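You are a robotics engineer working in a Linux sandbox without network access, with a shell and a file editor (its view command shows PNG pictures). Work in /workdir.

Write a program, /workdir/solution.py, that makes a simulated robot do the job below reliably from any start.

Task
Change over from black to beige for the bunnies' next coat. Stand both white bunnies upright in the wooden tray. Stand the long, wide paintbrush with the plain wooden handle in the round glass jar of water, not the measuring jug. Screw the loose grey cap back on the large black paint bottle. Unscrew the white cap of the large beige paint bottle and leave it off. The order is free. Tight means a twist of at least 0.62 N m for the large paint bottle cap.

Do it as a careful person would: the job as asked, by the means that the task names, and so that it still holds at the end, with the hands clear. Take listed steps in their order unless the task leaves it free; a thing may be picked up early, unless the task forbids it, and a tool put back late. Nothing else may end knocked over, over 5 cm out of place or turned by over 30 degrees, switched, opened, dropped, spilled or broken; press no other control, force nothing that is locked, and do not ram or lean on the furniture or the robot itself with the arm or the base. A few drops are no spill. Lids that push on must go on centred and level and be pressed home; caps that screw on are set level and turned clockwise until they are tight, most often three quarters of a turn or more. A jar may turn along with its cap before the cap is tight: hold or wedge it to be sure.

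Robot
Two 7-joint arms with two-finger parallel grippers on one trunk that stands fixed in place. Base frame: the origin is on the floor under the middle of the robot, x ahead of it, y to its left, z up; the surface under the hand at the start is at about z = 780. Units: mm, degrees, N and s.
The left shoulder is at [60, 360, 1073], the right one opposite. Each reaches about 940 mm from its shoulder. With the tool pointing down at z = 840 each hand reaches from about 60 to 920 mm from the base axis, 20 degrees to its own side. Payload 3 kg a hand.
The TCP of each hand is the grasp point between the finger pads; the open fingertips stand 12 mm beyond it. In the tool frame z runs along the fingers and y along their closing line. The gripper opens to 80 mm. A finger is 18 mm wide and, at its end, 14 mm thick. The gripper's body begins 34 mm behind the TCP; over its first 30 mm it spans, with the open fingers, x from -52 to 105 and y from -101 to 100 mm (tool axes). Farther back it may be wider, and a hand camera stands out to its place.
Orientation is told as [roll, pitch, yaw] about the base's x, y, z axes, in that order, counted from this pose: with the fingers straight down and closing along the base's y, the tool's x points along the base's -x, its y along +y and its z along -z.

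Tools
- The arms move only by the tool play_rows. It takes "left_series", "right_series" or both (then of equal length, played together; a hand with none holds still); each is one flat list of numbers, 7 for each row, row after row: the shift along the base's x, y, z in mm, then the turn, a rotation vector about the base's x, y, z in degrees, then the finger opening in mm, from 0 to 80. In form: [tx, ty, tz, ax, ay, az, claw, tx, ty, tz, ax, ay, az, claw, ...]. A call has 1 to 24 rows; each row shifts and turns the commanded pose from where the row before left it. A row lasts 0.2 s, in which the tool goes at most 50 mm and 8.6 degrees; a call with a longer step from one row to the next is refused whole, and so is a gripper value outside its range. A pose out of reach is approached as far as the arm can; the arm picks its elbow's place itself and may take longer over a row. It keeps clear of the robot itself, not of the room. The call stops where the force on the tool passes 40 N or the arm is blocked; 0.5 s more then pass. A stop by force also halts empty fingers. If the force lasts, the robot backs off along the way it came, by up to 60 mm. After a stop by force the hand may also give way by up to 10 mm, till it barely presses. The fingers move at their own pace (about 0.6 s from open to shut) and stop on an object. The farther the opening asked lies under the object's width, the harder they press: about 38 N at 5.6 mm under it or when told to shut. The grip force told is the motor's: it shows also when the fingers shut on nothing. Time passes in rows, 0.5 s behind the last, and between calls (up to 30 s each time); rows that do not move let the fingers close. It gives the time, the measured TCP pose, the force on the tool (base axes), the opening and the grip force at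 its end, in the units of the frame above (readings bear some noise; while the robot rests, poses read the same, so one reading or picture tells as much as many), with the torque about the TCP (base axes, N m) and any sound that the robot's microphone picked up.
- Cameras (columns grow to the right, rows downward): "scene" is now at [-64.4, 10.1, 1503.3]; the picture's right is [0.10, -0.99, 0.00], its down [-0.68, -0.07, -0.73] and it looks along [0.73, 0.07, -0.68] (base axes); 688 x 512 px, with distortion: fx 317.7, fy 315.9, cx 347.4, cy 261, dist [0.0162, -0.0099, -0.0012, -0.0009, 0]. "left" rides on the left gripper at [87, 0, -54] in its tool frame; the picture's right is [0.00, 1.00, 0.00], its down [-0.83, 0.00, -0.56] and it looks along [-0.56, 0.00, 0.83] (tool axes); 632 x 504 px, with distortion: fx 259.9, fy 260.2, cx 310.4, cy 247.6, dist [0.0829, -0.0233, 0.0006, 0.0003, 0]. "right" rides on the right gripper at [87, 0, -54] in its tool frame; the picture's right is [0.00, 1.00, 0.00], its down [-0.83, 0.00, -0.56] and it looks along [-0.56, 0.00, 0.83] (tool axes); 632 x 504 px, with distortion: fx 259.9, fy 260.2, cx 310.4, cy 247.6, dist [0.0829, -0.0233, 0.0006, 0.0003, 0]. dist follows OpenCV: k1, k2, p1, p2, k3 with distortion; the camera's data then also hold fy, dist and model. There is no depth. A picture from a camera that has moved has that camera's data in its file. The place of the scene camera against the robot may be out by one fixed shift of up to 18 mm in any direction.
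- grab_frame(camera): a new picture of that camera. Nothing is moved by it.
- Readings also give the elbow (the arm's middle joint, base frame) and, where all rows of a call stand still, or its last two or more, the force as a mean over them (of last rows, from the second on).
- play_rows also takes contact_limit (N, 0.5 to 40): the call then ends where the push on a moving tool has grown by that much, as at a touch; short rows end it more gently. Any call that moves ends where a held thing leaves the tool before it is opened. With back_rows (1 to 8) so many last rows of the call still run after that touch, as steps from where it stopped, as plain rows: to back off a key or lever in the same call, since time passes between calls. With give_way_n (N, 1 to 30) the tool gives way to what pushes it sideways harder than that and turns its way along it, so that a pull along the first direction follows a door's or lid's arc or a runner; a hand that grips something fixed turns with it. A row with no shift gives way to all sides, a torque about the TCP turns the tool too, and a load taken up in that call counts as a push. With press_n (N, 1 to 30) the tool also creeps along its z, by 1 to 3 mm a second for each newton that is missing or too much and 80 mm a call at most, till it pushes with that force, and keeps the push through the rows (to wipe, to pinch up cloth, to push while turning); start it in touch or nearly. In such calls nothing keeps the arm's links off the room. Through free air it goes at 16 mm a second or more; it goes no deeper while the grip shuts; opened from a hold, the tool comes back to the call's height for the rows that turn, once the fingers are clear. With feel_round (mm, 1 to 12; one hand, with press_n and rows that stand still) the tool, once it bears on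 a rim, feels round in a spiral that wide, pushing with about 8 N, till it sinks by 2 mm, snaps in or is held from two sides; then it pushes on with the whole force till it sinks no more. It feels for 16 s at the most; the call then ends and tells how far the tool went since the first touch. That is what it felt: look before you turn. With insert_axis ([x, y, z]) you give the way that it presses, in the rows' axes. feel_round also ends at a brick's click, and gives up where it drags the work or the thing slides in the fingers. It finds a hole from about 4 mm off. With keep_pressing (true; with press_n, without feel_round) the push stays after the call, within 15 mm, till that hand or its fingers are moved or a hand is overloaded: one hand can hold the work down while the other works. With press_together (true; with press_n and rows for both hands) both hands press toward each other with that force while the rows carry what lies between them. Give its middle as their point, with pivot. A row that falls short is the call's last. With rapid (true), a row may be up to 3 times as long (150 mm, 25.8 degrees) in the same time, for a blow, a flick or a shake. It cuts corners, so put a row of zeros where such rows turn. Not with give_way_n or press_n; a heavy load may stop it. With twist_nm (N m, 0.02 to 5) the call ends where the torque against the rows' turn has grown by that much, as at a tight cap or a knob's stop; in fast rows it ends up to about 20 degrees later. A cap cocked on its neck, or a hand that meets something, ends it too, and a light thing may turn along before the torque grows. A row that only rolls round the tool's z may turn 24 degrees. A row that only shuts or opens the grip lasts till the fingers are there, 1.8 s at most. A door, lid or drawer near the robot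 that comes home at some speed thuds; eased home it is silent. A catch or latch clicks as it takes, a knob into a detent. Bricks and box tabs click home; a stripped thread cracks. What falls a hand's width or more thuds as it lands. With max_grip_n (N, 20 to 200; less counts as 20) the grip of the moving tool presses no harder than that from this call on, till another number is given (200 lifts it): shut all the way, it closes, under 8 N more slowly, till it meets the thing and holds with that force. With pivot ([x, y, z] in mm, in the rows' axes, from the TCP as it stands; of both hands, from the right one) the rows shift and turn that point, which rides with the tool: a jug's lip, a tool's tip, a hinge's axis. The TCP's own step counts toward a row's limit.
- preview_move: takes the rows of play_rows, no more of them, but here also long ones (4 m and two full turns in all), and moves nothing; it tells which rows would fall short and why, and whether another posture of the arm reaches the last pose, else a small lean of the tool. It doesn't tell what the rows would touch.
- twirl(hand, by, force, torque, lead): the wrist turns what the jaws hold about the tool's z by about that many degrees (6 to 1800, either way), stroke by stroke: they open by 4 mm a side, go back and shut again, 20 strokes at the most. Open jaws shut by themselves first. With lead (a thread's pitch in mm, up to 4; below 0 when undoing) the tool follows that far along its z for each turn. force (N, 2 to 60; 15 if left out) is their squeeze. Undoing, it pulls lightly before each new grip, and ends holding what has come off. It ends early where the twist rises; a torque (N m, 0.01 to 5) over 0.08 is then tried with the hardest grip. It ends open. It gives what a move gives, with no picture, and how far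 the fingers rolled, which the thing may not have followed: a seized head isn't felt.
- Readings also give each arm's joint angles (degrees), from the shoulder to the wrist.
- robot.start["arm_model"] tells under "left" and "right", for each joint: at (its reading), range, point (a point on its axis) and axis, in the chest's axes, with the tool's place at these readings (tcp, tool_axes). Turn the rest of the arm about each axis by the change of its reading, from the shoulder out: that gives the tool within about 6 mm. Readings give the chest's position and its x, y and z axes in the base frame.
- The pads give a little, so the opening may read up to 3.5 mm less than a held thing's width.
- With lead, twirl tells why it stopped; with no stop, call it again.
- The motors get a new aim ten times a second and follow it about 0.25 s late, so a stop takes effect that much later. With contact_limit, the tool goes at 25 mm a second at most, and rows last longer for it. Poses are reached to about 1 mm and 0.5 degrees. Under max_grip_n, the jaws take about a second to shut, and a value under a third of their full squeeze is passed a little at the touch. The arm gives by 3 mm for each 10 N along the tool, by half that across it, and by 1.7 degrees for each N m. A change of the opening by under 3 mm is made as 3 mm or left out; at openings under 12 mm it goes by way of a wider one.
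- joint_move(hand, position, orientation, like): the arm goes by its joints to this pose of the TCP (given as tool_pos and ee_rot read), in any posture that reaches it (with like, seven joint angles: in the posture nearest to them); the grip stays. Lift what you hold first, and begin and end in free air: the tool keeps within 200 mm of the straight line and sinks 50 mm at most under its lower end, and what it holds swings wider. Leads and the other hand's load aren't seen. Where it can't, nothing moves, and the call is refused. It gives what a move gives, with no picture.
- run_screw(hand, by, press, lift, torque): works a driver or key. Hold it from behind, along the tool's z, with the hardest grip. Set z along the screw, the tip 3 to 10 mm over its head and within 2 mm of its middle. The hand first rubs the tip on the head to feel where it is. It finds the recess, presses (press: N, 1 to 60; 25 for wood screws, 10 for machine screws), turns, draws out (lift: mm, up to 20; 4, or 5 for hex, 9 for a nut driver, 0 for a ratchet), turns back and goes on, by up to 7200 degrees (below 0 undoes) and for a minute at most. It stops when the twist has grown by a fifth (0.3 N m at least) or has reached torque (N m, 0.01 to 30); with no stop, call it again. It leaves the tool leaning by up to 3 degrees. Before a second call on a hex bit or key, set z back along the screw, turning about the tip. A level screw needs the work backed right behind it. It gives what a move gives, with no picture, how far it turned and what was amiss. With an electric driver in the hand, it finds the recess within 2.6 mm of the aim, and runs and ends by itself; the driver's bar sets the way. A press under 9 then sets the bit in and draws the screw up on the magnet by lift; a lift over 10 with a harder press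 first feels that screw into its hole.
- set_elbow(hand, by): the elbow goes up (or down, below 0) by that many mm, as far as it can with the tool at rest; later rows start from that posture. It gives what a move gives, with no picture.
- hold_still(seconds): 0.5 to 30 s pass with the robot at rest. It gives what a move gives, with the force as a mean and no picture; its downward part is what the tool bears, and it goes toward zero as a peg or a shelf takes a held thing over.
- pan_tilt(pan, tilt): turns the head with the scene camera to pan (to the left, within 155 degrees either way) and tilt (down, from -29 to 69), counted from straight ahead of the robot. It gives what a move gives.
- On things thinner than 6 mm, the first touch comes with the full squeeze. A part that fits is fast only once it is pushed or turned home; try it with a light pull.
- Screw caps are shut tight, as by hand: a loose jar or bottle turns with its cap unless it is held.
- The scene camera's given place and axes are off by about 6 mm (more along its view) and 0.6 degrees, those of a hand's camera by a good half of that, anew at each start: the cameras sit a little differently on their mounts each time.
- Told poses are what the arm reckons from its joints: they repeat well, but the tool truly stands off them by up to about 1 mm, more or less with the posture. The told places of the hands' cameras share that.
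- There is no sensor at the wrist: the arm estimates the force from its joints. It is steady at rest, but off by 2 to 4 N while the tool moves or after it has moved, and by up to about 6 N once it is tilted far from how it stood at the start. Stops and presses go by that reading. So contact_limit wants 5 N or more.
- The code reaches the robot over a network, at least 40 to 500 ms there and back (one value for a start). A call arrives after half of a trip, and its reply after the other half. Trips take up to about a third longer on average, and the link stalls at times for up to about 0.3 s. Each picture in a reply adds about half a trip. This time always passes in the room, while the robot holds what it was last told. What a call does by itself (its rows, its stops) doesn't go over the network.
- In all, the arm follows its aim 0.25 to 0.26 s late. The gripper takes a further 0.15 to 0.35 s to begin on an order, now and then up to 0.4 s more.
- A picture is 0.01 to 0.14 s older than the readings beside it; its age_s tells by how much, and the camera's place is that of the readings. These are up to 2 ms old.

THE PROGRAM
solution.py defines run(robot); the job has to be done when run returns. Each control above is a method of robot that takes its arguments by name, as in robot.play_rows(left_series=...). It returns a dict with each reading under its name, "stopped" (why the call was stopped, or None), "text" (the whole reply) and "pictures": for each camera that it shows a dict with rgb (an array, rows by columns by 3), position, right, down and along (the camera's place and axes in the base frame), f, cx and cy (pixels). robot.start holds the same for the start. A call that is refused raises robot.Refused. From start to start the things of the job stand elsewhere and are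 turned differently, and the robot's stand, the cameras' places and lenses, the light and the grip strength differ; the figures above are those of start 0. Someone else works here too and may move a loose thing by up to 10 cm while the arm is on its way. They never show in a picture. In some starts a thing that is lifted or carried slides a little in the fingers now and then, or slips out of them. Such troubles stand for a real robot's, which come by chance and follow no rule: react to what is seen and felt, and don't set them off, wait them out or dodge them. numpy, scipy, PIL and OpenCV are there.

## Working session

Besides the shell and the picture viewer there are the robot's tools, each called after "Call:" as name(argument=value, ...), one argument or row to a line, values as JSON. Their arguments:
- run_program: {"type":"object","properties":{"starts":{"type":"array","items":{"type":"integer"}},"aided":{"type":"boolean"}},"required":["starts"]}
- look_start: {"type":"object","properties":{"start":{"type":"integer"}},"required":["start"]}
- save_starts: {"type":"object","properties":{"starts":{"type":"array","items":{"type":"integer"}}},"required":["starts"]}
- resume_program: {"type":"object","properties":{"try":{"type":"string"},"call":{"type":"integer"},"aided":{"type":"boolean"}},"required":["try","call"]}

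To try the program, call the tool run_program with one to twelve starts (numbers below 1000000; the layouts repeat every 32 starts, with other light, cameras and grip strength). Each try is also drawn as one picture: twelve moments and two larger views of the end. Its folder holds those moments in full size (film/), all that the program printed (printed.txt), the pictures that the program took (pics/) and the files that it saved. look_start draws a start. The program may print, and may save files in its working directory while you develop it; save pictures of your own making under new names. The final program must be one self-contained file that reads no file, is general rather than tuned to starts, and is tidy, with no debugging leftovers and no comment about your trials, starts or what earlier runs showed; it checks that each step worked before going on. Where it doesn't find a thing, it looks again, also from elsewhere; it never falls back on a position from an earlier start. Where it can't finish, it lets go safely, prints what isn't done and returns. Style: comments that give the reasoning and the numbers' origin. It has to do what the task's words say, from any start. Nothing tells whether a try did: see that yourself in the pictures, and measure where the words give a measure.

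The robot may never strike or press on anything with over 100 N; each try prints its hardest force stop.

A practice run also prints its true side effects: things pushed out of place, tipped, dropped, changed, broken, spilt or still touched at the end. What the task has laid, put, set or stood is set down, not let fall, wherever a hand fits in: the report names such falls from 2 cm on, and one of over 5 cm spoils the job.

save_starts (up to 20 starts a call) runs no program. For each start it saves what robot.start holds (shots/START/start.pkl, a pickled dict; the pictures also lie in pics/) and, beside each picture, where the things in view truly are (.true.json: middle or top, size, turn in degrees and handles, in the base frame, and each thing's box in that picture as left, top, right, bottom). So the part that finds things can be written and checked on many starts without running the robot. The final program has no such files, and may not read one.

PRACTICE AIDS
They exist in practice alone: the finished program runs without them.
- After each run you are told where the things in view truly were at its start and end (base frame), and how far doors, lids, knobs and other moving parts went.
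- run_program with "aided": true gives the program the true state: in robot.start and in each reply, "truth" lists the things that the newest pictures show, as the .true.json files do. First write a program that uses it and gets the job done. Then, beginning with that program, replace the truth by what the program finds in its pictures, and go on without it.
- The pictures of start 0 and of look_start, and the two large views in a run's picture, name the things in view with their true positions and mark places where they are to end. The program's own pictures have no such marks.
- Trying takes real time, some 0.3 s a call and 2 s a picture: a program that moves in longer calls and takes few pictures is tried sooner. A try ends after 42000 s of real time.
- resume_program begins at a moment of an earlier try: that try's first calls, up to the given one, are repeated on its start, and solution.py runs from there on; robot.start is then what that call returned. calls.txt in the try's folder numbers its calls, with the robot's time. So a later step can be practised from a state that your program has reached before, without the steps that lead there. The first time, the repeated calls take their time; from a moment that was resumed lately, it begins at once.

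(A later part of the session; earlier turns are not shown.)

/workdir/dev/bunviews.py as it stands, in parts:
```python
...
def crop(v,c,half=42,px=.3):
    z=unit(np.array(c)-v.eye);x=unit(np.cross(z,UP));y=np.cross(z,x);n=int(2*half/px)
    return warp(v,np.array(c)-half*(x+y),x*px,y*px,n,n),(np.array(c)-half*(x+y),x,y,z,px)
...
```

Call:
run_program(
  starts=[372,373,374,375,376,377,378,379,380,381],
)

```text
start 372: the program ran to its end; ended at 970 s after 379 calls; force stops 0; side effects: none; picture: runs/070_start372/film.png
truly, at the start (base frame, mm): bunny figurine middle [767.0, 132.0, 810.0], turned 39.0 degrees; wooden tray top [418.0, 332.0, 785.0], turned 105.0 degrees; bunny figurine middle [609.0, 138.0, 810.0], turned -125.0 degrees; wide flat paintbrush middle [635.0, -306.0, 785.0], turned 82.0 degrees; rinse jar middle [486.0, -480.0, 828.0], turned -101.0 degrees; large paint bottle middle [677.0, -98.0, 851.0], turned -113.0 degrees; large paint bottle middle [385.0, -171.0, 851.0], turned 1.0 degrees; large paint bottle cap middle [385.0, -171.0, 919.0], turned 1.0 degrees; large paint bottle cap middle [520.0, -200.0, 792.0], turned -90.0 degrees; lower palette sheet middle [727.0, 90.0, 780.0], its own corners [[605.0, 226.0, 783.0], [618.0, -39.0, 781.0], [842.0, -41.0, 780.0], [835.0, 239.0, 786.0]], 100% lying open; upper palette sheet middle [731.0, 83.0, 781.0], its own corners [[604.0, 220.0, 783.0], [635.0, -63.0, 787.0], [849.0, -54.0, 785.0], [834.0, 238.0, 787.0]], 100% lying open; wooden tray middle [418.0, 332.0, 791.0], turned 105.0 degrees; paint cup middle [725.0, -320.0, 798.0], turned -90.0 degrees
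truly, at the end (base frame, mm): bunny figurine middle [403.0, 390.0, 815.0], turned 144.0 degrees; wooden tray top [418.0, 332.0, 785.0], turned 105.0 degrees; bunny figurine middle [433.0, 275.0, 815.0], turned 172.0 degrees; wide flat paintbrush middle [447.0, -482.0, 892.0], turned 6.0 degrees; rinse jar middle [486.0, -480.0, 828.0], turned -101.0 degrees; large paint bottle middle [677.0, -98.0, 851.0], turned -113.0 degrees; large paint bottle middle [385.0, -173.0, 851.0], turned 6.0 degrees; wooden tray middle [418.0, 332.0, 791.0], turned 105.0 degrees; large paint bottle cap middle [500.0, -326.0, 792.0], turned 148.0 degrees; banding wheel plate middle [700.0, 445.0, 820.0], turned to 0.0 degrees (shut 0.0, open 360.0); banding wheel middle [700.0, 445.0, 797.0], turned -90.0 degrees; cleaning rag middle [683.0, -637.0, 781.0], its own corners [[591.0, -558.0, 781.0], [603.0, -725.0, 781.0], [770.0, -714.0, 783.0], [758.0, -548.0, 781.0]], 100% lying open; craft dryer middle [730.0, 644.0, 809.0], turned -135.0 degrees
truly, parts that move: banding wheel plate turns from 0 (shut) to 360 (open) degrees: 0 at the start, 0 to 0 on the way, 0 at the end
All done.

start 373: the program ran to its end; ended at 875 s after 392 calls; force stops 0; side effects: none; picture: runs/070_start373/film.png
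truly, at the start (base frame, mm): bunny figurine middle [567.0, 294.0, 810.0], turned -177.0 degrees; wooden tray top [434.0, 291.0, 785.0], turned -90.0 degrees; bunny figurine middle [675.0, 100.0, 810.0], turned -29.0 degrees; wide flat paintbrush middle [585.0, -206.0, 785.0], turned 82.0 degrees; rinse jar middle [416.0, -464.0, 828.0], turned 106.0 degrees; large paint bottle middle [627.0, 2.0, 851.0], turned -113.0 degrees; large paint bottle middle [515.0, 26.0, 851.0], turned 63.0 degrees; large paint bottle cap middle [515.0, 26.0, 919.0], turned 63.0 degrees; large paint bottle cap middle [470.0, -100.0, 792.0], turned -90.0 degrees; paint cup middle [675.0, -220.0, 798.0], turned -90.0 degrees; wooden tray middle [434.0, 291.0, 791.0], turned -90.0 degrees; paint cup middle [695.0, -145.0, 798.0], turned -90.0 degrees; lower palette sheet middle [677.0, 190.0, 780.0], its own corners [[555.0, 326.0, 781.0], [568.0, 61.0, 781.0], [792.0, 59.0, 780.0], [785.0, 339.0, 786.0]], 100% lying open; upper palette sheet middle [681.0, 183.0, 781.0], its own corners [[554.0, 319.0, 781.0], [586.0, 36.0, 787.0], [799.0, 46.0, 785.0], [783.0, 338.0, 787.0]], 100% lying open
truly, at the end (base frame, mm): bunny figurine middle [434.0, 232.0, 815.0], turned 174.0 degrees; wooden tray top [434.0, 291.0, 785.0], turned -90.0 degrees; bunny figurine middle [430.0, 352.0, 815.0], turned -141.0 degrees; wide flat paintbrush middle [378.0, -464.0, 892.0], turned 0.0 degrees; rinse jar middle [416.0, -464.0, 828.0], turned 106.0 degrees; large paint bottle middle [627.0, 3.0, 851.0], turned -114.0 degrees; large paint bottle middle [516.0, 27.0, 851.0], turned 68.0 degrees; wooden tray middle [434.0, 291.0, 791.0], turned -90.0 degrees; banding wheel plate middle [650.0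, 545.0, 820.0], turned to 0.0 degrees (shut 0.0, open 360.0); cleaning rag middle [633.0, -537.0, 781.0], its own corners [[541.0, -458.0, 781.0], [553.0, -625.0, 781.0], [720.0, -614.0, 783.0], [708.0, -448.0, 781.0]], 100% lying open; banding wheel middle [650.0, 545.0, 797.0], turned -90.0 degrees; fine paintbrush middle [803.0, -479.0, 862.0], turned 153.0 degrees
truly, parts that move: banding wheel plate turns from 0 (shut) to 360 (open) degrees: 0 at the start, 0 to 0 on the way, 0 at the end; top drawer unit drawer slides from 0 (shut) to 415 (open) mm: 0 at the start, 0 to 0 on the way, 0 at the end
All done.

start 374: the program ran to its end; ended at 806 s after 373 calls; force stops 0; side effects: none; picture: runs/070_start374/film.png
truly, at the start (base frame, mm): bunny figurine middle [691.0, 277.0, 810.0], turned 90.0 degrees; wooden tray top [460.0, 450.0, 785.0], turned -90.0 degrees; bunny figurine middle [750.0, 218.0, 810.0], turned 91.0 degrees; wide flat paintbrush middle [635.0, -156.0, 785.0], turned 82.0 degrees; rinse jar middle [500.0, -210.0, 828.0], turned -90.0 degrees; large paint bottle middle [677.0, 52.0, 851.0], turned -112.0 degrees; large paint bottle middle [480.0, 140.0, 851.0], turned -90.0 degrees; large paint bottle cap middle [480.0, 140.0, 919.0], turned -90.0 degrees; paint cup middle [725.0, -170.0, 798.0], turned -90.0 degrees; paint cup middle [745.0, -95.0, 798.0], turned -90.0 degrees; paint cup middle [763.0, -18.0, 798.0], turned -90.0 degrees; large paint bottle cap middle [520.0, -50.0, 792.0], turned -90.0 degrees; small paint bottle cap middle [910.0, -215.0, 865.0], turned -76.0 degrees; wooden tray middle [460.0, 450.0, 791.0], turned -90.0 degrees; wooden stir stick middle [825.0, -250.0, 781.0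], turned -86.0 degrees; small paint bottle cap middle [918.0, -283.0, 865.0], turned -91.0 degrees
truly, at the end (base frame, mm): bunny figurine middle [460.0, 510.0, 815.0], turned 174.0 degrees; wooden tray top [460.0, 450.0, 785.0], turned -90.0 degrees; bunny figurine middle [461.0, 390.0, 815.0], turned 145.0 degrees; wide flat paintbrush middle [462.0, -211.0, 892.0], turned 0.0 degrees; rinse jar middle [500.0, -210.0, 828.0], turned -90.0 degrees; large paint bottle middle [678.0, 52.0, 851.0], turned -111.0 degrees; large paint bottle middle [482.0, 140.0, 851.0], turned -83.0 degrees; wooden tray middle [460.0, 450.0, 791.0], turned -90.0 degrees; banding wheel plate middle [700.0, 595.0, 820.0], turned to 0.0 degrees (shut 0.0, open 360.0); cleaning rag middle [683.0, -487.0, 781.0], its own corners [[591.0, -408.0, 781.0], [603.0, -575.0, 781.0], [770.0, -564.0, 783.0], [758.0, -397.0, 781.0]], 100% lying open; large paint bottle cap middle [525.0, 224.0, 792.0], turned -5.0 degrees; banding wheel middle [700.0, 595.0, 797.0], turned -90.0 degrees
truly, parts that move: banding wheel plate turns from 0 (shut) to 360 (open) degrees: 0 at the start, 0 to 0 on the way, 0 at the end
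All done.

start 375: the program ran to its end; ended at 839 s after 384 calls; force stops 0; side effects: none; picture: runs/070_start375/film.png
truly, at the start (base frame, mm): bunny figurine middle [510.0, 167.0, 810.0], turned 47.0 degrees; wooden tray top [369.0, 371.0, 785.0], turned -172.0 degrees; bunny figurine middle [623.0, 82.0, 810.0], turned 108.0 degrees; wide flat paintbrush middle [535.0, -306.0, 785.0], turned 82.0 degrees; rinse jar middle [345.0, -420.0, 828.0], turned 144.0 degrees; large paint bottle middle [577.0, -98.0, 851.0], turned -112.0 degrees; large paint bottle middle [376.0, -72.0, 851.0], turned -49.0 degrees; large paint bottle cap middle [376.0, -72.0, 919.0], turned -49.0 degrees; large paint bottle cap middle [420.0, -200.0, 792.0], turned -90.0 degrees; paint cup middle [625.0, -320.0, 798.0], turned -90.0 degrees; paint cup middle [645.0, -245.0, 798.0], turned -90.0 degrees; lower palette sheet middle [627.0, 90.0, 780.0], its own corners [[505.0, 226.0, 783.0], [518.0, -39.0, 781.0], [742.0, -41.0, 780.0], [735.0, 239.0, 786.0]], 100% lying open; upper palette sheet middle [631.0, 83.0, 781.0], its own corners [[505.0, 220.0, 782.0], [535.0, -63.0, 787.0], [749.0, -55.0, 785.0], [734.0, 238.0, 787.0]], 100% lying open; paint cup middle [663.0, -168.0, 798.0], turned -90.0 degrees; banding wheel plate middle [600.0, 445.0, 820.0], turned to 0.0 degrees (shut 0.0, open 360.0); wooden tray middle [369.0, 371.0, 791.0], turned -172.0 degrees
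truly, at the end (base frame, mm): bunny figurine middle [425.0, 380.0, 815.0], turned -126.0 degrees; wooden tray top [369.0, 371.0, 785.0], turned -172.0 degrees; bunny figurine middle [310.0, 362.0, 815.0], turned -157.0 degrees; wide flat paintbrush middle [307.0, -418.0, 892.0], turned -1.0 degrees; rinse jar middle [345.0, -420.0, 828.0], turned 144.0 degrees; large paint bottle middle [580.0, -97.0, 851.0], turned -113.0 degrees; large paint bottle middle [375.0, -72.0, 851.0], turned -46.0 degrees; wooden tray middle [369.0, 371.0, 791.0], turned -172.0 degrees; banding wheel plate middle [600.0, 445.0, 820.0], turned to 0.0 degrees (shut 0.0, open 360.0); banding wheel middle [600.0, 445.0, 797.0], turned -90.0 degrees; cleaning rag middle [583.0, -637.0, 781.0], its own corners [[491.0, -558.0, 781.0], [503.0, -725.0, 781.0], [670.0, -714.0, 783.0], [658.0, -547.0, 781.0]], 100% lying open; craft dryer middle [630.0, 644.0, 809.0], turned -135.0 degrees; craft dryer switch middle [670.0, 661.0, 829.0], slid to 0.0 (shut 0.0, open 12.0); paint cup middle [625.0, -320.0, 798.0], turned -90.0 degrees; fine paintbrush middle [753.0, -579.0, 862.0], turned 153.0 degrees; large paint bottle cap middle [376.0, -175.0, 792.0], turned 65.0 degrees
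truly, parts that move: banding wheel plate turns from 0 (shut) to 360 (open) degrees: 0 at the start, 0 to 0 on the way, 0 at the end; craft dryer switch slides from 0 (shut) to 12 (open) mm: 0 at the start, 0 to 0 on the way, 0 at the end
All done.

start 376: the program ran to its end; ended at 834 s after 379 calls; force stops 0; side effects: none; picture: runs/070_start376/film.png
truly, at the start (base frame, mm): bunny figurine middle [700.0, 174.0, 810.0], turned 16.0 degrees; wooden tray top [476.0, 263.0, 785.0], turned -76.0 degrees; bunny figurine middle [818.0, 202.0, 810.0], turned -38.0 degrees; wide flat paintbrush middle [685.0, -306.0, 785.0], turned 82.0 degrees; rinse jar middle [413.0, -314.0, 828.0], turned -158.0 degrees; large paint bottle middle [727.0, -98.0, 851.0], turned -113.0 degrees; large paint bottle middle [455.0, -87.0, 851.0], turned -6.0 degrees; large paint bottle cap middle [455.0, -87.0, 919.0], turned -6.0 degrees; large paint bottle cap middle [570.0, -200.0, 792.0], turned -90.0 degrees; wooden tray middle [476.0, 263.0, 791.0], turned -76.0 degrees; paint cup middle [775.0, -320.0, 798.0], turned -90.0 degrees; paint cup middle [795.0, -245.0, 798.0], turned -90.0 degrees; paint cup middle [813.0, -168.0, 798.0], turned -90.0 degrees
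truly, at the end (base frame, mm): bunny figurine middle [492.0, 204.0, 815.0], turned -6.0 degrees; wooden tray top [476.0, 263.0, 785.0], turned -76.0 degrees; bunny figurine middle [463.0, 320.0, 815.0], turned -125.0 degrees; wide flat paintbrush middle [374.0, -311.0, 892.0], turned 0.0 degrees; rinse jar middle [413.0, -314.0, 828.0], turned -158.0 degrees; large paint bottle middle [728.0, -97.0, 851.0], turned -113.0 degrees; large paint bottle middle [454.0, -87.0, 851.0], turned -6.0 degrees; wooden tray middle [476.0, 263.0, 791.0], turned -76.0 degrees; banding wheel plate middle [750.0, 445.0, 820.0], turned to 0.0 degrees (shut 0.0, open 360.0); banding wheel middle [750.0, 445.0, 797.0], turned -90.0 degrees
truly, parts that move: banding wheel plate turns from 0 (shut) to 360 (open) degrees: 0 at the start, 0 to 0 on the way, 0 at the end; glue gun trigger turns from 0 (shut) to 22 (open) degrees: -0 at the start, -0 to -0 on the way, -0 at the end; glue gun switch slides from 0 (shut) to 10 (open) mm: 0 at the start, 0 to 0 on the way, 0 at the end
All done.

start 377: the program ran to its end; ended at 891 s after 374 calls; force stops 0; side effects: none; picture: runs/070_start377/film.png
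truly, at the start (base frame, mm): bunny figurine middle [691.0, 77.0, 810.0], turned 90.0 degrees; wooden tray top [460.0, 250.0, 785.0], turned -90.0 degrees; bunny figurine middle [750.0, 18.0, 810.0], turned 91.0 degrees; wide flat paintbrush middle [635.0, -356.0, 785.0], turned 82.0 degrees; rinse jar middle [500.0, -410.0, 828.0], turned -90.0 degrees; large paint bottle middle [677.0, -148.0, 851.0], turned -113.0 degrees; large paint bottle middle [480.0, -60.0, 851.0], turned -90.0 degrees; large paint bottle cap middle [480.0, -60.0, 919.0], turned -90.0 degrees; large paint bottle cap middle [520.0, -250.0, 792.0], turned -90.0 degrees; lower palette sheet middle [727.0, 40.0, 780.0], its own corners [[605.0, 176.0, 783.0], [618.0, -89.0, 781.0], [842.0, -91.0, 780.0], [835.0, 189.0, 786.0]], 100% lying open; upper palette sheet middle [731.0, 33.0, 781.0], its own corners [[604.0, 170.0, 783.0], [635.0, -114.0, 786.0], [849.0, -104.0, 785.0], [834.0, 188.0, 787.0]], 100% lying open; paint cup middle [725.0, -370.0, 798.0], turned -90.0 degrees; paint cup middle [745.0, -295.0, 798.0], turned -90.0 degrees
truly, at the end (base frame, mm): bunny figurine middle [458.0, 189.0, 815.0], turned 154.0 degrees; wooden tray top [460.0, 250.0, 785.0], turned -90.0 degrees; bunny figurine middle [460.0, 310.0, 815.0], turned -155.0 degrees; wide flat paintbrush middle [462.0, -409.0, 892.0], turned -1.0 degrees; rinse jar middle [500.0, -410.0, 828.0], turned -90.0 degrees; large paint bottle middle [677.0, -145.0, 851.0], turned -119.0 degrees; large paint bottle middle [480.0, -57.0, 851.0], turned -82.0 degrees; wooden tray middle [460.0, 250.0, 791.0], turned -90.0 degrees; banding wheel plate middle [700.0, 395.0, 820.0], turned to 0.0 degrees (shut 0.0, open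 360.0); banding wheel middle [700.0, 395.0, 797.0], turned -90.0 degrees; craft dryer middle [730.0, 594.0, 809.0], turned -135.0 degrees; paint cup middle [725.0, -370.0, 798.0], turned -90.0 degrees; cleaning rag middle [683.0, -687.0, 781.0], its own corners [[591.0, -608.0, 781.0], [603.0, -775.0, 781.0], [770.0, -764.0, 783.0], [758.0, -598.0, 781.0]], 100% lying open
truly, parts that move: banding wheel plate turns from 0 (shut) to 360 (open) degrees: 0 at the start, 0 to 0 on the way, 0 at the end; craft dryer switch slides from 0 (shut) to 12 (open) mm: 0 at the start, 0 to 0 on the way, 0 at the end
All done.

start 378: the program ran to its end; ended at 858 s after 403 calls; force stops 0; side effects: none; picture: runs/070_start378/film.png
truly, at the start (base frame, mm): bunny figurine middle [707.0, 236.0, 810.0], turned 48.0 degrees; wooden tray top [345.0, 307.0, 785.0], turned 75.0 degrees; bunny figurine middle [644.0, 95.0, 810.0], turned 99.0 degrees; wide flat paintbrush middle [535.0, -206.0, 785.0], turned 82.0 degrees; rinse jar middle [369.0, -355.0, 828.0], turned -34.0 degrees; large paint bottle middle [577.0, 2.0, 851.0], turned -113.0 degrees; large paint bottle middle [258.0, -121.0, 851.0], turned -123.0 degrees; large paint bottle cap middle [258.0, -121.0, 919.0], turned -123.0 degrees; upper palette sheet middle [631.0, 183.0, 781.0], its own corners [[504.0, 320.0, 783.0], [535.0, 36.0, 787.0], [749.0, 46.0, 785.0], [734.0, 338.0, 787.0]], 100% lying open; lower palette sheet middle [627.0, 190.0, 780.0], its own corners [[505.0, 326.0, 783.0], [518.0, 61.0, 781.0], [742.0, 59.0, 780.0], [735.0, 339.0, 786.0]], 100% lying open; paint cup middle [625.0, -220.0, 798.0], turned -90.0 degrees; large paint bottle cap middle [420.0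, -100.0, 792.0], turned -90.0 degrees; paint cup middle [663.0, -68.0, 798.0], turned -90.0 degrees; paint cup middle [645.0, -145.0, 798.0], turned -90.0 degrees; fine paintbrush middle [753.0, -479.0, 862.0], turned 153.0 degrees; small paint bottle cap middle [810.0, -265.0, 865.0], turned -76.0 degrees
truly, at the end (base frame, mm): bunny figurine middle [360.0, 365.0, 815.0], turned 176.0 degrees; wooden tray top [345.0, 307.0, 785.0], turned 75.0 degrees; bunny figurine middle [348.0, 244.0, 815.0], turned -34.0 degrees; wide flat paintbrush middle [330.0, -352.0, 893.0], turned -2.0 degrees; rinse jar middle [369.0, -355.0, 828.0], turned -34.0 degrees; large paint bottle middle [577.0, 3.0, 851.0], turned -113.0 degrees; large paint bottle middle [259.0, -121.0, 851.0], turned -123.0 degrees; banding wheel plate middle [600.0, 545.0, 820.0], turned to 0.0 degrees (shut 0.0, open 360.0); cleaning rag middle [583.0, -537.0, 781.0], its own corners [[491.0, -458.0, 781.0], [503.0, -625.0, 781.0], [670.0, -614.0, 783.0], [658.0, -448.0, 781.0]], 100% lying open; banding wheel middle [600.0, 545.0, 797.0], turned -90.0 degrees; wooden tray middle [345.0, 307.0, 791.0], turned 75.0 degrees; fine paintbrush middle [753.0, -479.0, 862.0], turned 153.0 degrees; small flat paintbrush middle [772.0, -499.0, 866.0], turned -98.0 degrees; medium flat paintbrush middle [789.0, -466.0, 875.0], turned 23.0 degrees; craft dryer middle [630.0, 744.0, 809.0], turned -135.0 degrees; sponge middle [740.0, -585.0, 796.0]
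truly, parts that move: banding wheel plate turns from 0 (shut) to 360 (open) degrees: 0 at the start, 0 to 0 on the way, 0 at the end; craft dryer switch slides from 0 (shut) to 12 (open) mm: 0 at the start, 0 to 0 on the way, 0 at the end
All done.

start 379: the program ran to its end; ended at 858 s after 395 calls; force stops 0; side effects: none; picture: runs/070_start379/film.png
truly, at the start (base frame, mm): bunny figurine middle [690.0, 220.0, 810.0], turned -49.0 degrees; wooden tray top [474.0, 298.0, 785.0], turned 83.0 degrees; bunny figurine middle [771.0, 207.0, 810.0], turned -79.0 degrees; wide flat paintbrush middle [685.0, -306.0, 785.0], turned 82.0 degrees; rinse jar middle [570.0, -530.0, 828.0], turned -117.0 degrees; large paint bottle middle [727.0, -98.0, 851.0], turned -113.0 degrees; large paint bottle middle [539.0, -38.0, 851.0], turned -98.0 degrees; large paint bottle cap middle [539.0, -38.0, 919.0], turned -98.0 degrees; large paint bottle cap middle [570.0, -200.0, 792.0], turned -90.0 degrees; wooden tray middle [474.0, 298.0, 791.0], turned 83.0 degrees; paint cup middle [775.0, -320.0, 798.0], turned -90.0 degrees; paint cup middle [795.0, -245.0, 798.0], turned -90.0 degrees
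truly, at the end (base frame, mm): bunny figurine middle [467.0, 238.0, 815.0], turned 177.0 degrees; wooden tray top [474.0, 298.0, 785.0], turned 83.0 degrees; bunny figurine middle [482.0, 358.0, 815.0], turned -156.0 degrees; wide flat paintbrush middle [532.0, -528.0, 892.0], turned -1.0 degrees; rinse jar middle [570.0, -530.0, 828.0], turned -117.0 degrees; large paint bottle middle [726.0, -97.0, 851.0], turned -113.0 degrees; large paint bottle middle [539.0, -38.0, 851.0], turned -98.0 degrees; wooden tray middle [474.0, 298.0, 791.0], turned 83.0 degrees; banding wheel plate middle [750.0, 445.0, 820.0], turned to 0.0 degrees (shut 0.0, open 360.0); banding wheel middle [750.0, 445.0, 797.0], turned -90.0 degrees
truly, parts that move: banding wheel plate turns from 0 (shut) to 360 (open) degrees: 0 at the start, 0 to 0 on the way, 0 at the end; glue gun trigger turns from 0 (shut) to 22 (open) degrees: -0 at the start, -0 to -0 on the way, -0 at the end; glue gun switch slides from 0 (shut) to 10 (open) mm: 0 at the start, 0 to 0 on the way, 0 at the end
All done.

start 380: the program ran to its end; ended at 1059 s after 418 calls; force stops 0; side effects: none; picture: runs/070_start380/film.png
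truly, at the start (base frame, mm): bunny figurine middle [709.0, 56.0, 810.0], turned 81.0 degrees; wooden tray top [325.0, 307.0, 785.0], turned -86.0 degrees; bunny figurine middle [584.0, 205.0, 810.0], turned 2.0 degrees; wide flat paintbrush middle [535.0, -256.0, 785.0], turned 82.0 degrees; rinse jar middle [260.0, -130.0, 828.0], turned -148.0 degrees; large paint bottle middle [577.0, -48.0, 851.0], turned -113.0 degrees; large paint bottle middle [353.0, 99.0, 851.0], turned -37.0 degrees; paint cup middle [645.0, -195.0, 798.0], turned -90.0 degrees; large paint bottle cap middle [353.0, 99.0, 919.0], turned -37.0 degrees; paint cup middle [625.0, -270.0, 798.0], turned -90.0 degrees; paint cup middle [663.0, -118.0, 798.0], turned -90.0 degrees; large paint bottle cap middle [420.0, -150.0, 792.0], turned -90.0 degrees; small paint bottle cap middle [810.0, -315.0, 865.0], turned -76.0 degrees; wooden stir stick middle [725.0, -350.0, 781.0], turned -86.0 degrees; small paint bottle middle [810.0, -315.0, 823.0], turned -76.0 degrees; small paint bottle cap middle [818.0, -383.0, 865.0], turned -91.0 degrees
truly, at the end (base frame, mm): bunny figurine middle [324.0, 366.0, 815.0], turned 53.0 degrees; wooden tray top [325.0, 307.0, 785.0], turned -86.0 degrees; bunny figurine middle [328.0, 246.0, 815.0], turned -154.0 degrees; wide flat paintbrush middle [222.0, -131.0, 892.0], turned 0.0 degrees; rinse jar middle [260.0, -130.0, 828.0], turned -148.0 degrees; large paint bottle middle [577.0, -48.0, 851.0], turned -113.0 degrees; large paint bottle middle [353.0, 101.0, 851.0], turned -31.0 degrees; large paint bottle cap middle [423.0, 498.0, 792.0], turned -160.0 degrees; banding wheel plate middle [600.0, 495.0, 820.0], turned to 0.0 degrees (shut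 0.0, open 360.0); banding wheel middle [600.0, 495.0, 797.0], turned -90.0 degrees; wooden tray middle [325.0, 307.0, 791.0], turned -86.0 degrees; cleaning rag middle [583.0, -587.0, 781.0], its own corners [[491.0, -508.0, 781.0], [503.0, -675.0, 781.0], [670.0, -664.0, 783.0], [658.0, -498.0, 781.0]], 100% lying open; fine paintbrush middle [753.0, -529.0, 862.0], turned 153.0 degrees; craft dryer middle [630.0, 694.0, 809.0], turned -135.0 degrees; craft dryer switch middle [671.0, 711.0, 829.0], slid to 0.0 (shut 0.0, open 12.0); small flat paintbrush middle [772.0, -549.0, 866.0], turned -98.0 degrees
truly, parts that move: banding wheel plate turns from 0 (shut) to 360 (open) degrees: 0 at the start, 0 to 0 on the way, 0 at the end; craft dryer switch slides from 0 (shut) to 12 (open) mm: 0 at the start, 0 to 0 on the way, 0 at the end
All done.

start 381: the program ran to its end; ended at 867 s after 408 calls; force stops 0; side effects: none; picture: runs/070_start381/film.png
truly, at the start (base frame, mm): bunny figurine middle [728.0, 118.0, 810.0], turned -11.0 degrees; wooden tray top [341.0, 165.0, 785.0], turned -107.0 degrees; bunny figurine middle [558.0, 208.0, 810.0], turned 172.0 degrees; wide flat paintbrush middle [535.0, -306.0, 785.0], turned 82.0 degrees; rinse jar middle [279.0, -541.0, 828.0], turned 70.0 degrees; large paint bottle middle [577.0, -98.0, 851.0], turned -112.0 degrees; large paint bottle middle [309.0, -95.0, 851.0], turned 95.0 degrees; upper palette sheet middle [631.0, 84.0, 781.0], its own corners [[505.0, 221.0, 783.0], [535.0, -63.0, 787.0], [748.0, -54.0, 786.0], [734.0, 238.0, 787.0]], 100% lying open; lower palette sheet middle [627.0, 91.0, 780.0], its own corners [[505.0, 227.0, 782.0], [518.0, -38.0,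 781.0], [742.0, -41.0, 780.0], [735.0, 240.0, 787.0]], 100% lying open; paint cup middle [625.0, -320.0, 798.0], turned -90.0 degrees; fine paintbrush middle [753.0, -579.0, 862.0], turned 153.0 degrees; small paint bottle cap middle [810.0, -365.0, 865.0], turned -76.0 degrees; paint cup middle [645.0, -245.0, 798.0], turned -90.0 degrees; large paint bottle cap middle [309.0, -95.0, 919.0], turned 95.0 degrees; small paint bottle cap middle [818.0, -433.0, 865.0], turned -91.0 degrees; medium flat paintbrush middle [789.0, -566.0, 875.0], turned 23.0 degrees
truly, at the end (base frame, mm): bunny figurine middle [360.0, 223.0, 815.0], turned 175.0 degrees; wooden tray top [341.0, 165.0, 785.0], turned -107.0 degrees; bunny figurine middle [323.0, 109.0, 815.0], turned 146.0 degrees; wide flat paintbrush middle [241.0, -539.0, 892.0], turned 0.0 degrees; rinse jar middle [279.0, -541.0, 828.0], turned 70.0 degrees; large paint bottle middle [577.0, -97.0, 851.0], turned -113.0 degrees; large paint bottle middle [308.0, -91.0, 851.0], turned 105.0 degrees; banding wheel plate middle [600.0, 445.0, 820.0], turned to 0.0 degrees (shut 0.0, open 360.0); banding wheel middle [600.0, 445.0, 797.0], turned -90.0 degrees; cleaning rag middle [583.0, -637.0, 781.0], its own corners [[491.0, -558.0, 781.0], [503.0, -725.0, 781.0], [670.0, -714.0, 783.0], [658.0, -547.0, 781.0]], 100% lying open; craft dryer middle [630.0, 644.0, 809.0], turned -135.0 degrees; craft dryer switch middle [670.0, 661.0, 829.0], slid to 0.0 (shut 0.0, open 12.0); paint cup middle [625.0, -320.0, 798.0], turned -90.0 degrees; fine paintbrush middle [753.0, -579.0, 862.0], turned 153.0 degrees; small flat paintbrush middle [772.0, -599.0, 866.0], turned -98.0 degrees; wooden tray middle [341.0, 165.0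, 791.0], turned -107.0 degrees
truly, parts that move: banding wheel plate turns from 0 (shut) to 360 (open) degrees: 0 at the start, 0 to 0 on the way, 0 at the end; craft dryer switch slides from 0 (shut) to 12 (open) mm: 0 at the start, 0 to 0 on the way, 0 at the end
All done.
```

```bash
cd /workdir && cmp solution.py dev/final_v4.py && echo same && wc solution.py && cat dev/ends.py && python3 dev/ends.py 070 && ls
```

```text
same
 1872 12035 94558 solution.py
import sys,glob
from PIL import Image, ImageDraw
b=sys.argv[1]
ds=sorted(glob.glob(f'runs/{b}_start*'))
W=Image.new('RGB',(1800,380*((len(ds)+1)//2)))
for i,d in enumerate(ds):
    f=sorted(glob.glob(d+'/film/*'))[-1]
    im=Image.open(f).convert('RGB').crop((90,60,540,250)).resize((900,380),Image.LANCZOS)
    ImageDraw.Draw(im).text((5,5),d[-8:],fill=(255,0,0))
    W.paste(im,(900*(i%2),380*(i//2)))
W.save(f'/tmp/ends{b}.png')
__pycache__
dev
log.txt
mk.sh
mont.py
pics
runs
shots
solution.py
src
start0
summ.py
v
```

View /tmp/ends070.png

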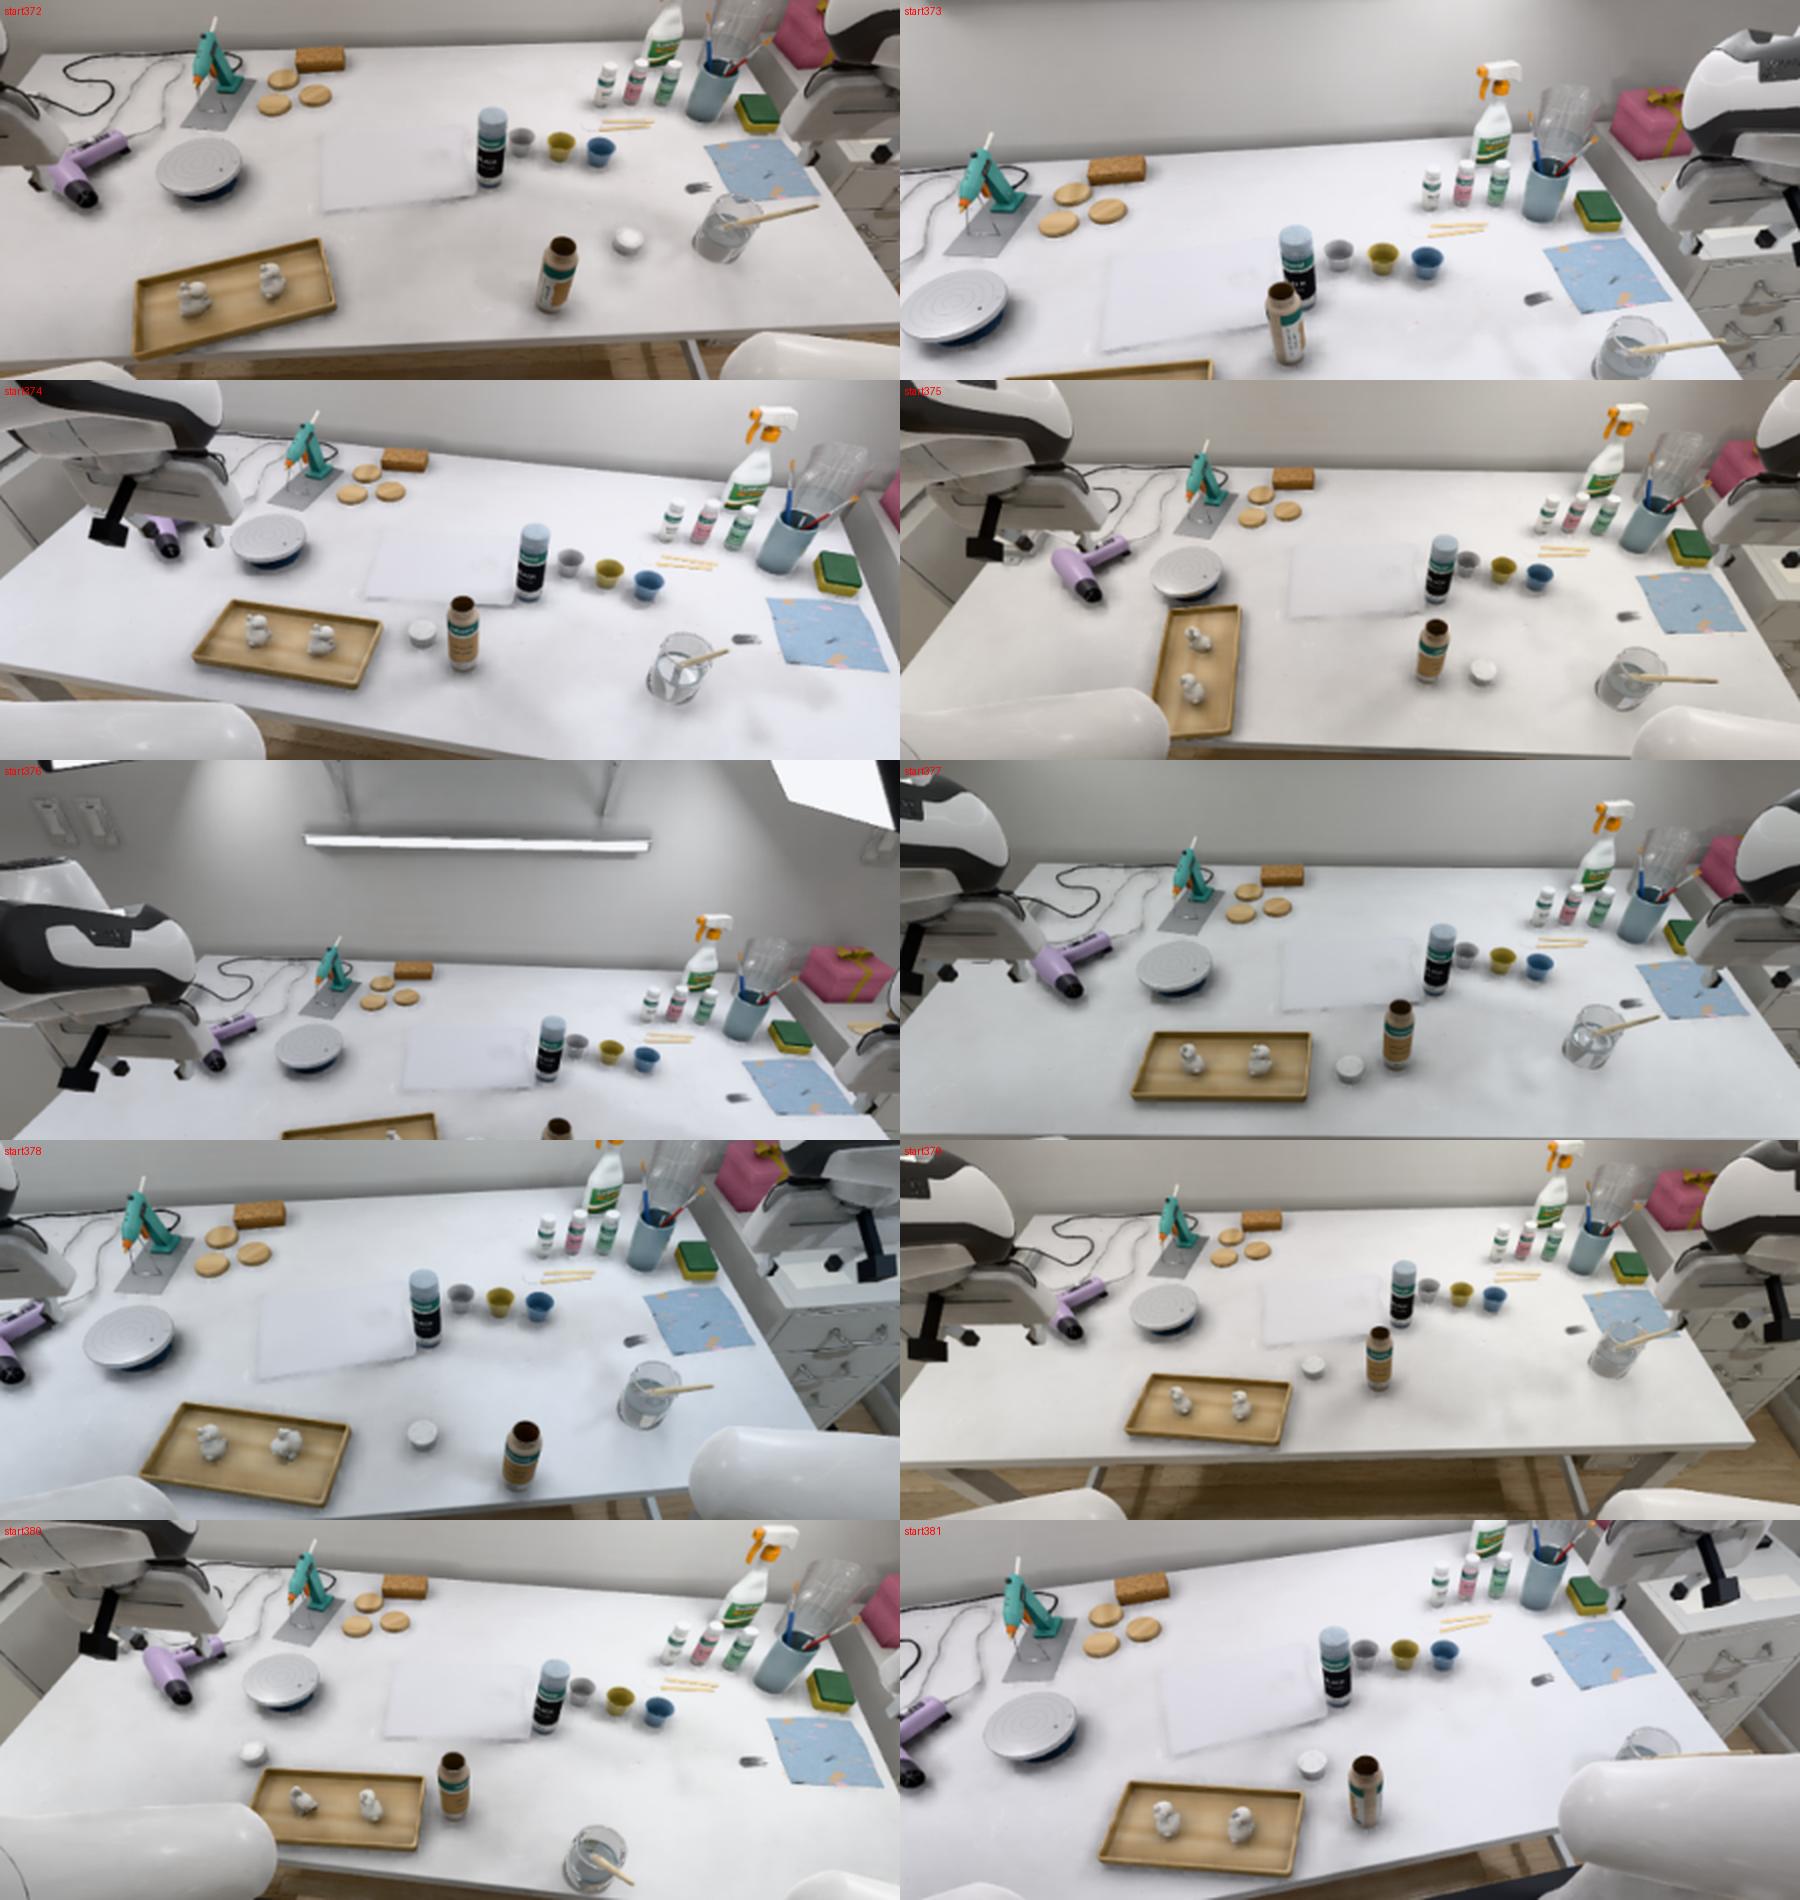

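```bash
cd /workdir && ls runs | tail -14; ls runs/070_start372*; ls runs/070_start372*/film; for d in runs/070_start*/; do echo $d; cat $d/printed.txt; done
```

```text
069_start303
069_start304
069_start307
069_start362
070_start372
070_start373
070_start374
070_start375
070_start376
070_start377
070_start378
070_start379
070_start380
070_start381
calls.txt
film
film.png
pics
printed.txt
solution.py
00_0s.png
01_28s.png
02_100s.png
03_130s.png
04_170s.png
05_221s.png
06_312s.png
07_392s.png
08_505s.png
09_628s.png
10_859s.png
11_970s.png
runs/070_start372/
All done.
runs/070_start373/
All done.
runs/070_start374/
All done.
runs/070_start375/
All done.
runs/070_start376/
All done.
runs/070_start377/
All done.
runs/070_start378/
All done.
runs/070_start379/
All done.
runs/070_start380/
All done.
runs/070_start381/
All done.
```

```bash
cd /workdir && python3 -c "
from PIL import Image
for s in (373,376,380,381):
    im=Image.open(f'runs/070_start{s}/film.png'); print(im.size)
"

```

```text
(1280, 1000)
(1280, 1000)
(1280, 1000)
(1280, 1000)
```

View /workdir/runs/070_start380/film.png

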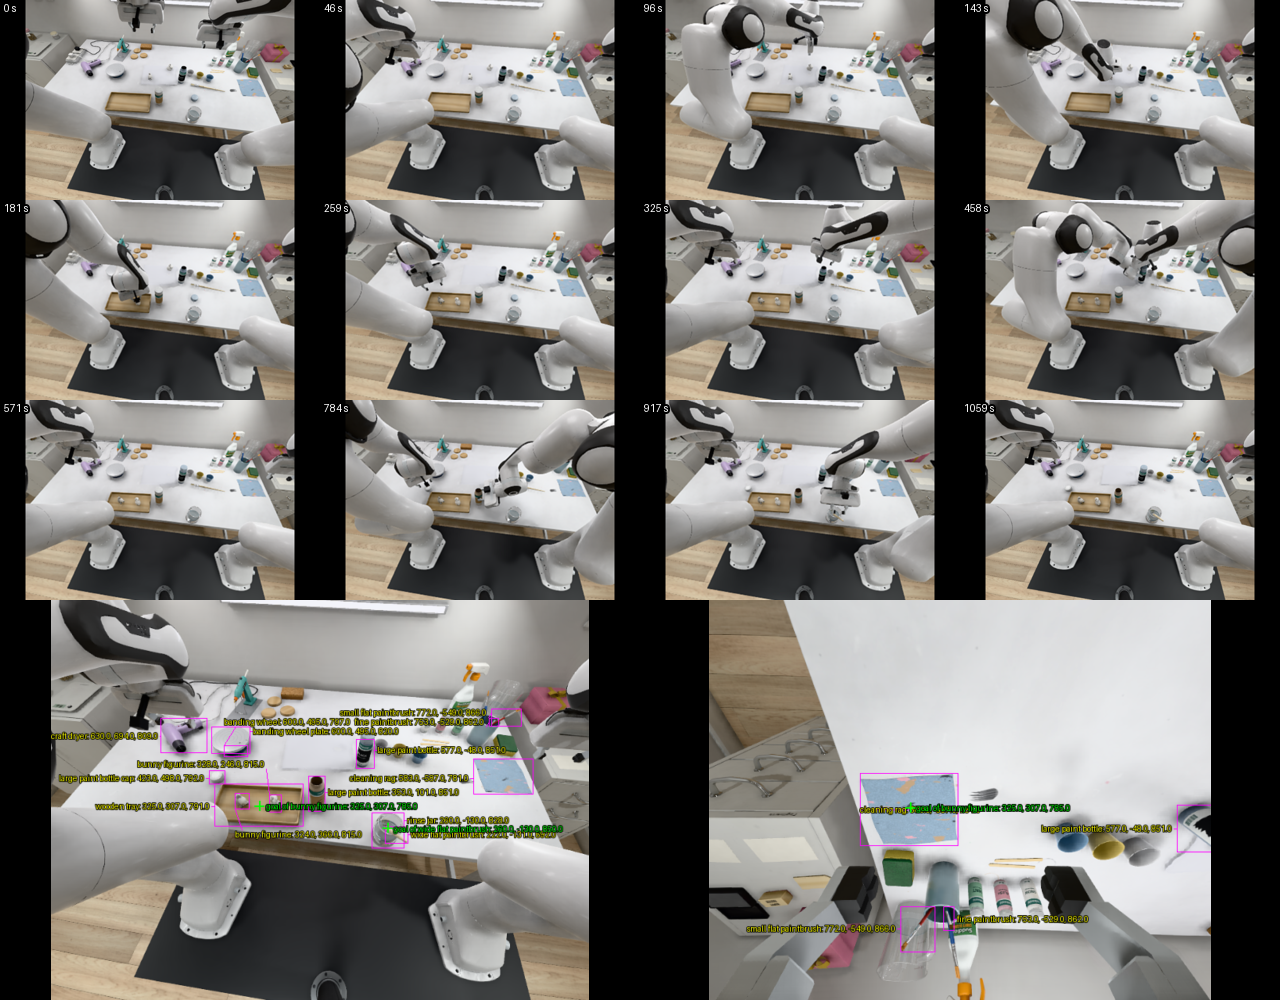

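```bash
cd /workdir && python3 -c "
import glob
from PIL import Image, ImageDraw
W=Image.new('RGB',(1900,1500))
for i,s in enumerate((373,376,381)):
    d=f'runs/070_start{s}'
    f=sorted(glob.glob(d+'/film/*'))[-1]
    im=Image.open(f).convert('RGB'); print(im.size)
    im=im.crop((0,100,im.size[0],350)).resize((1150,500),Image.LANCZOS)
    ImageDraw.Draw(im).text((5,5),str(s),fill=(255,0,0))
    W.paste(im,(0,500*i))
    ps=sorted(glob.glob(d+'/pics/*right*.png')+glob.glob(d+'/pics/*right*.jpg'))
    print(ps[-3:])
    W.paste(Image.open(ps[-1]).convert('RGB').resize((627,500)),(1160,500*i))
W.save('/tmp/ends070b.png')
"

```

```text
(640, 400)
['runs/070_start373/pics/395_right.png', 'runs/070_start373/pics/397_right.png', 'runs/070_start373/pics/400_right.png']
(640, 400)
['runs/070_start376/pics/419_right.png', 'runs/070_start376/pics/421_right.png', 'runs/070_start376/pics/423_right.png']
(640, 400)
['runs/070_start381/pics/445_right.png', 'runs/070_start381/pics/447_right.png', 'runs/070_start381/pics/451_right.png']
```

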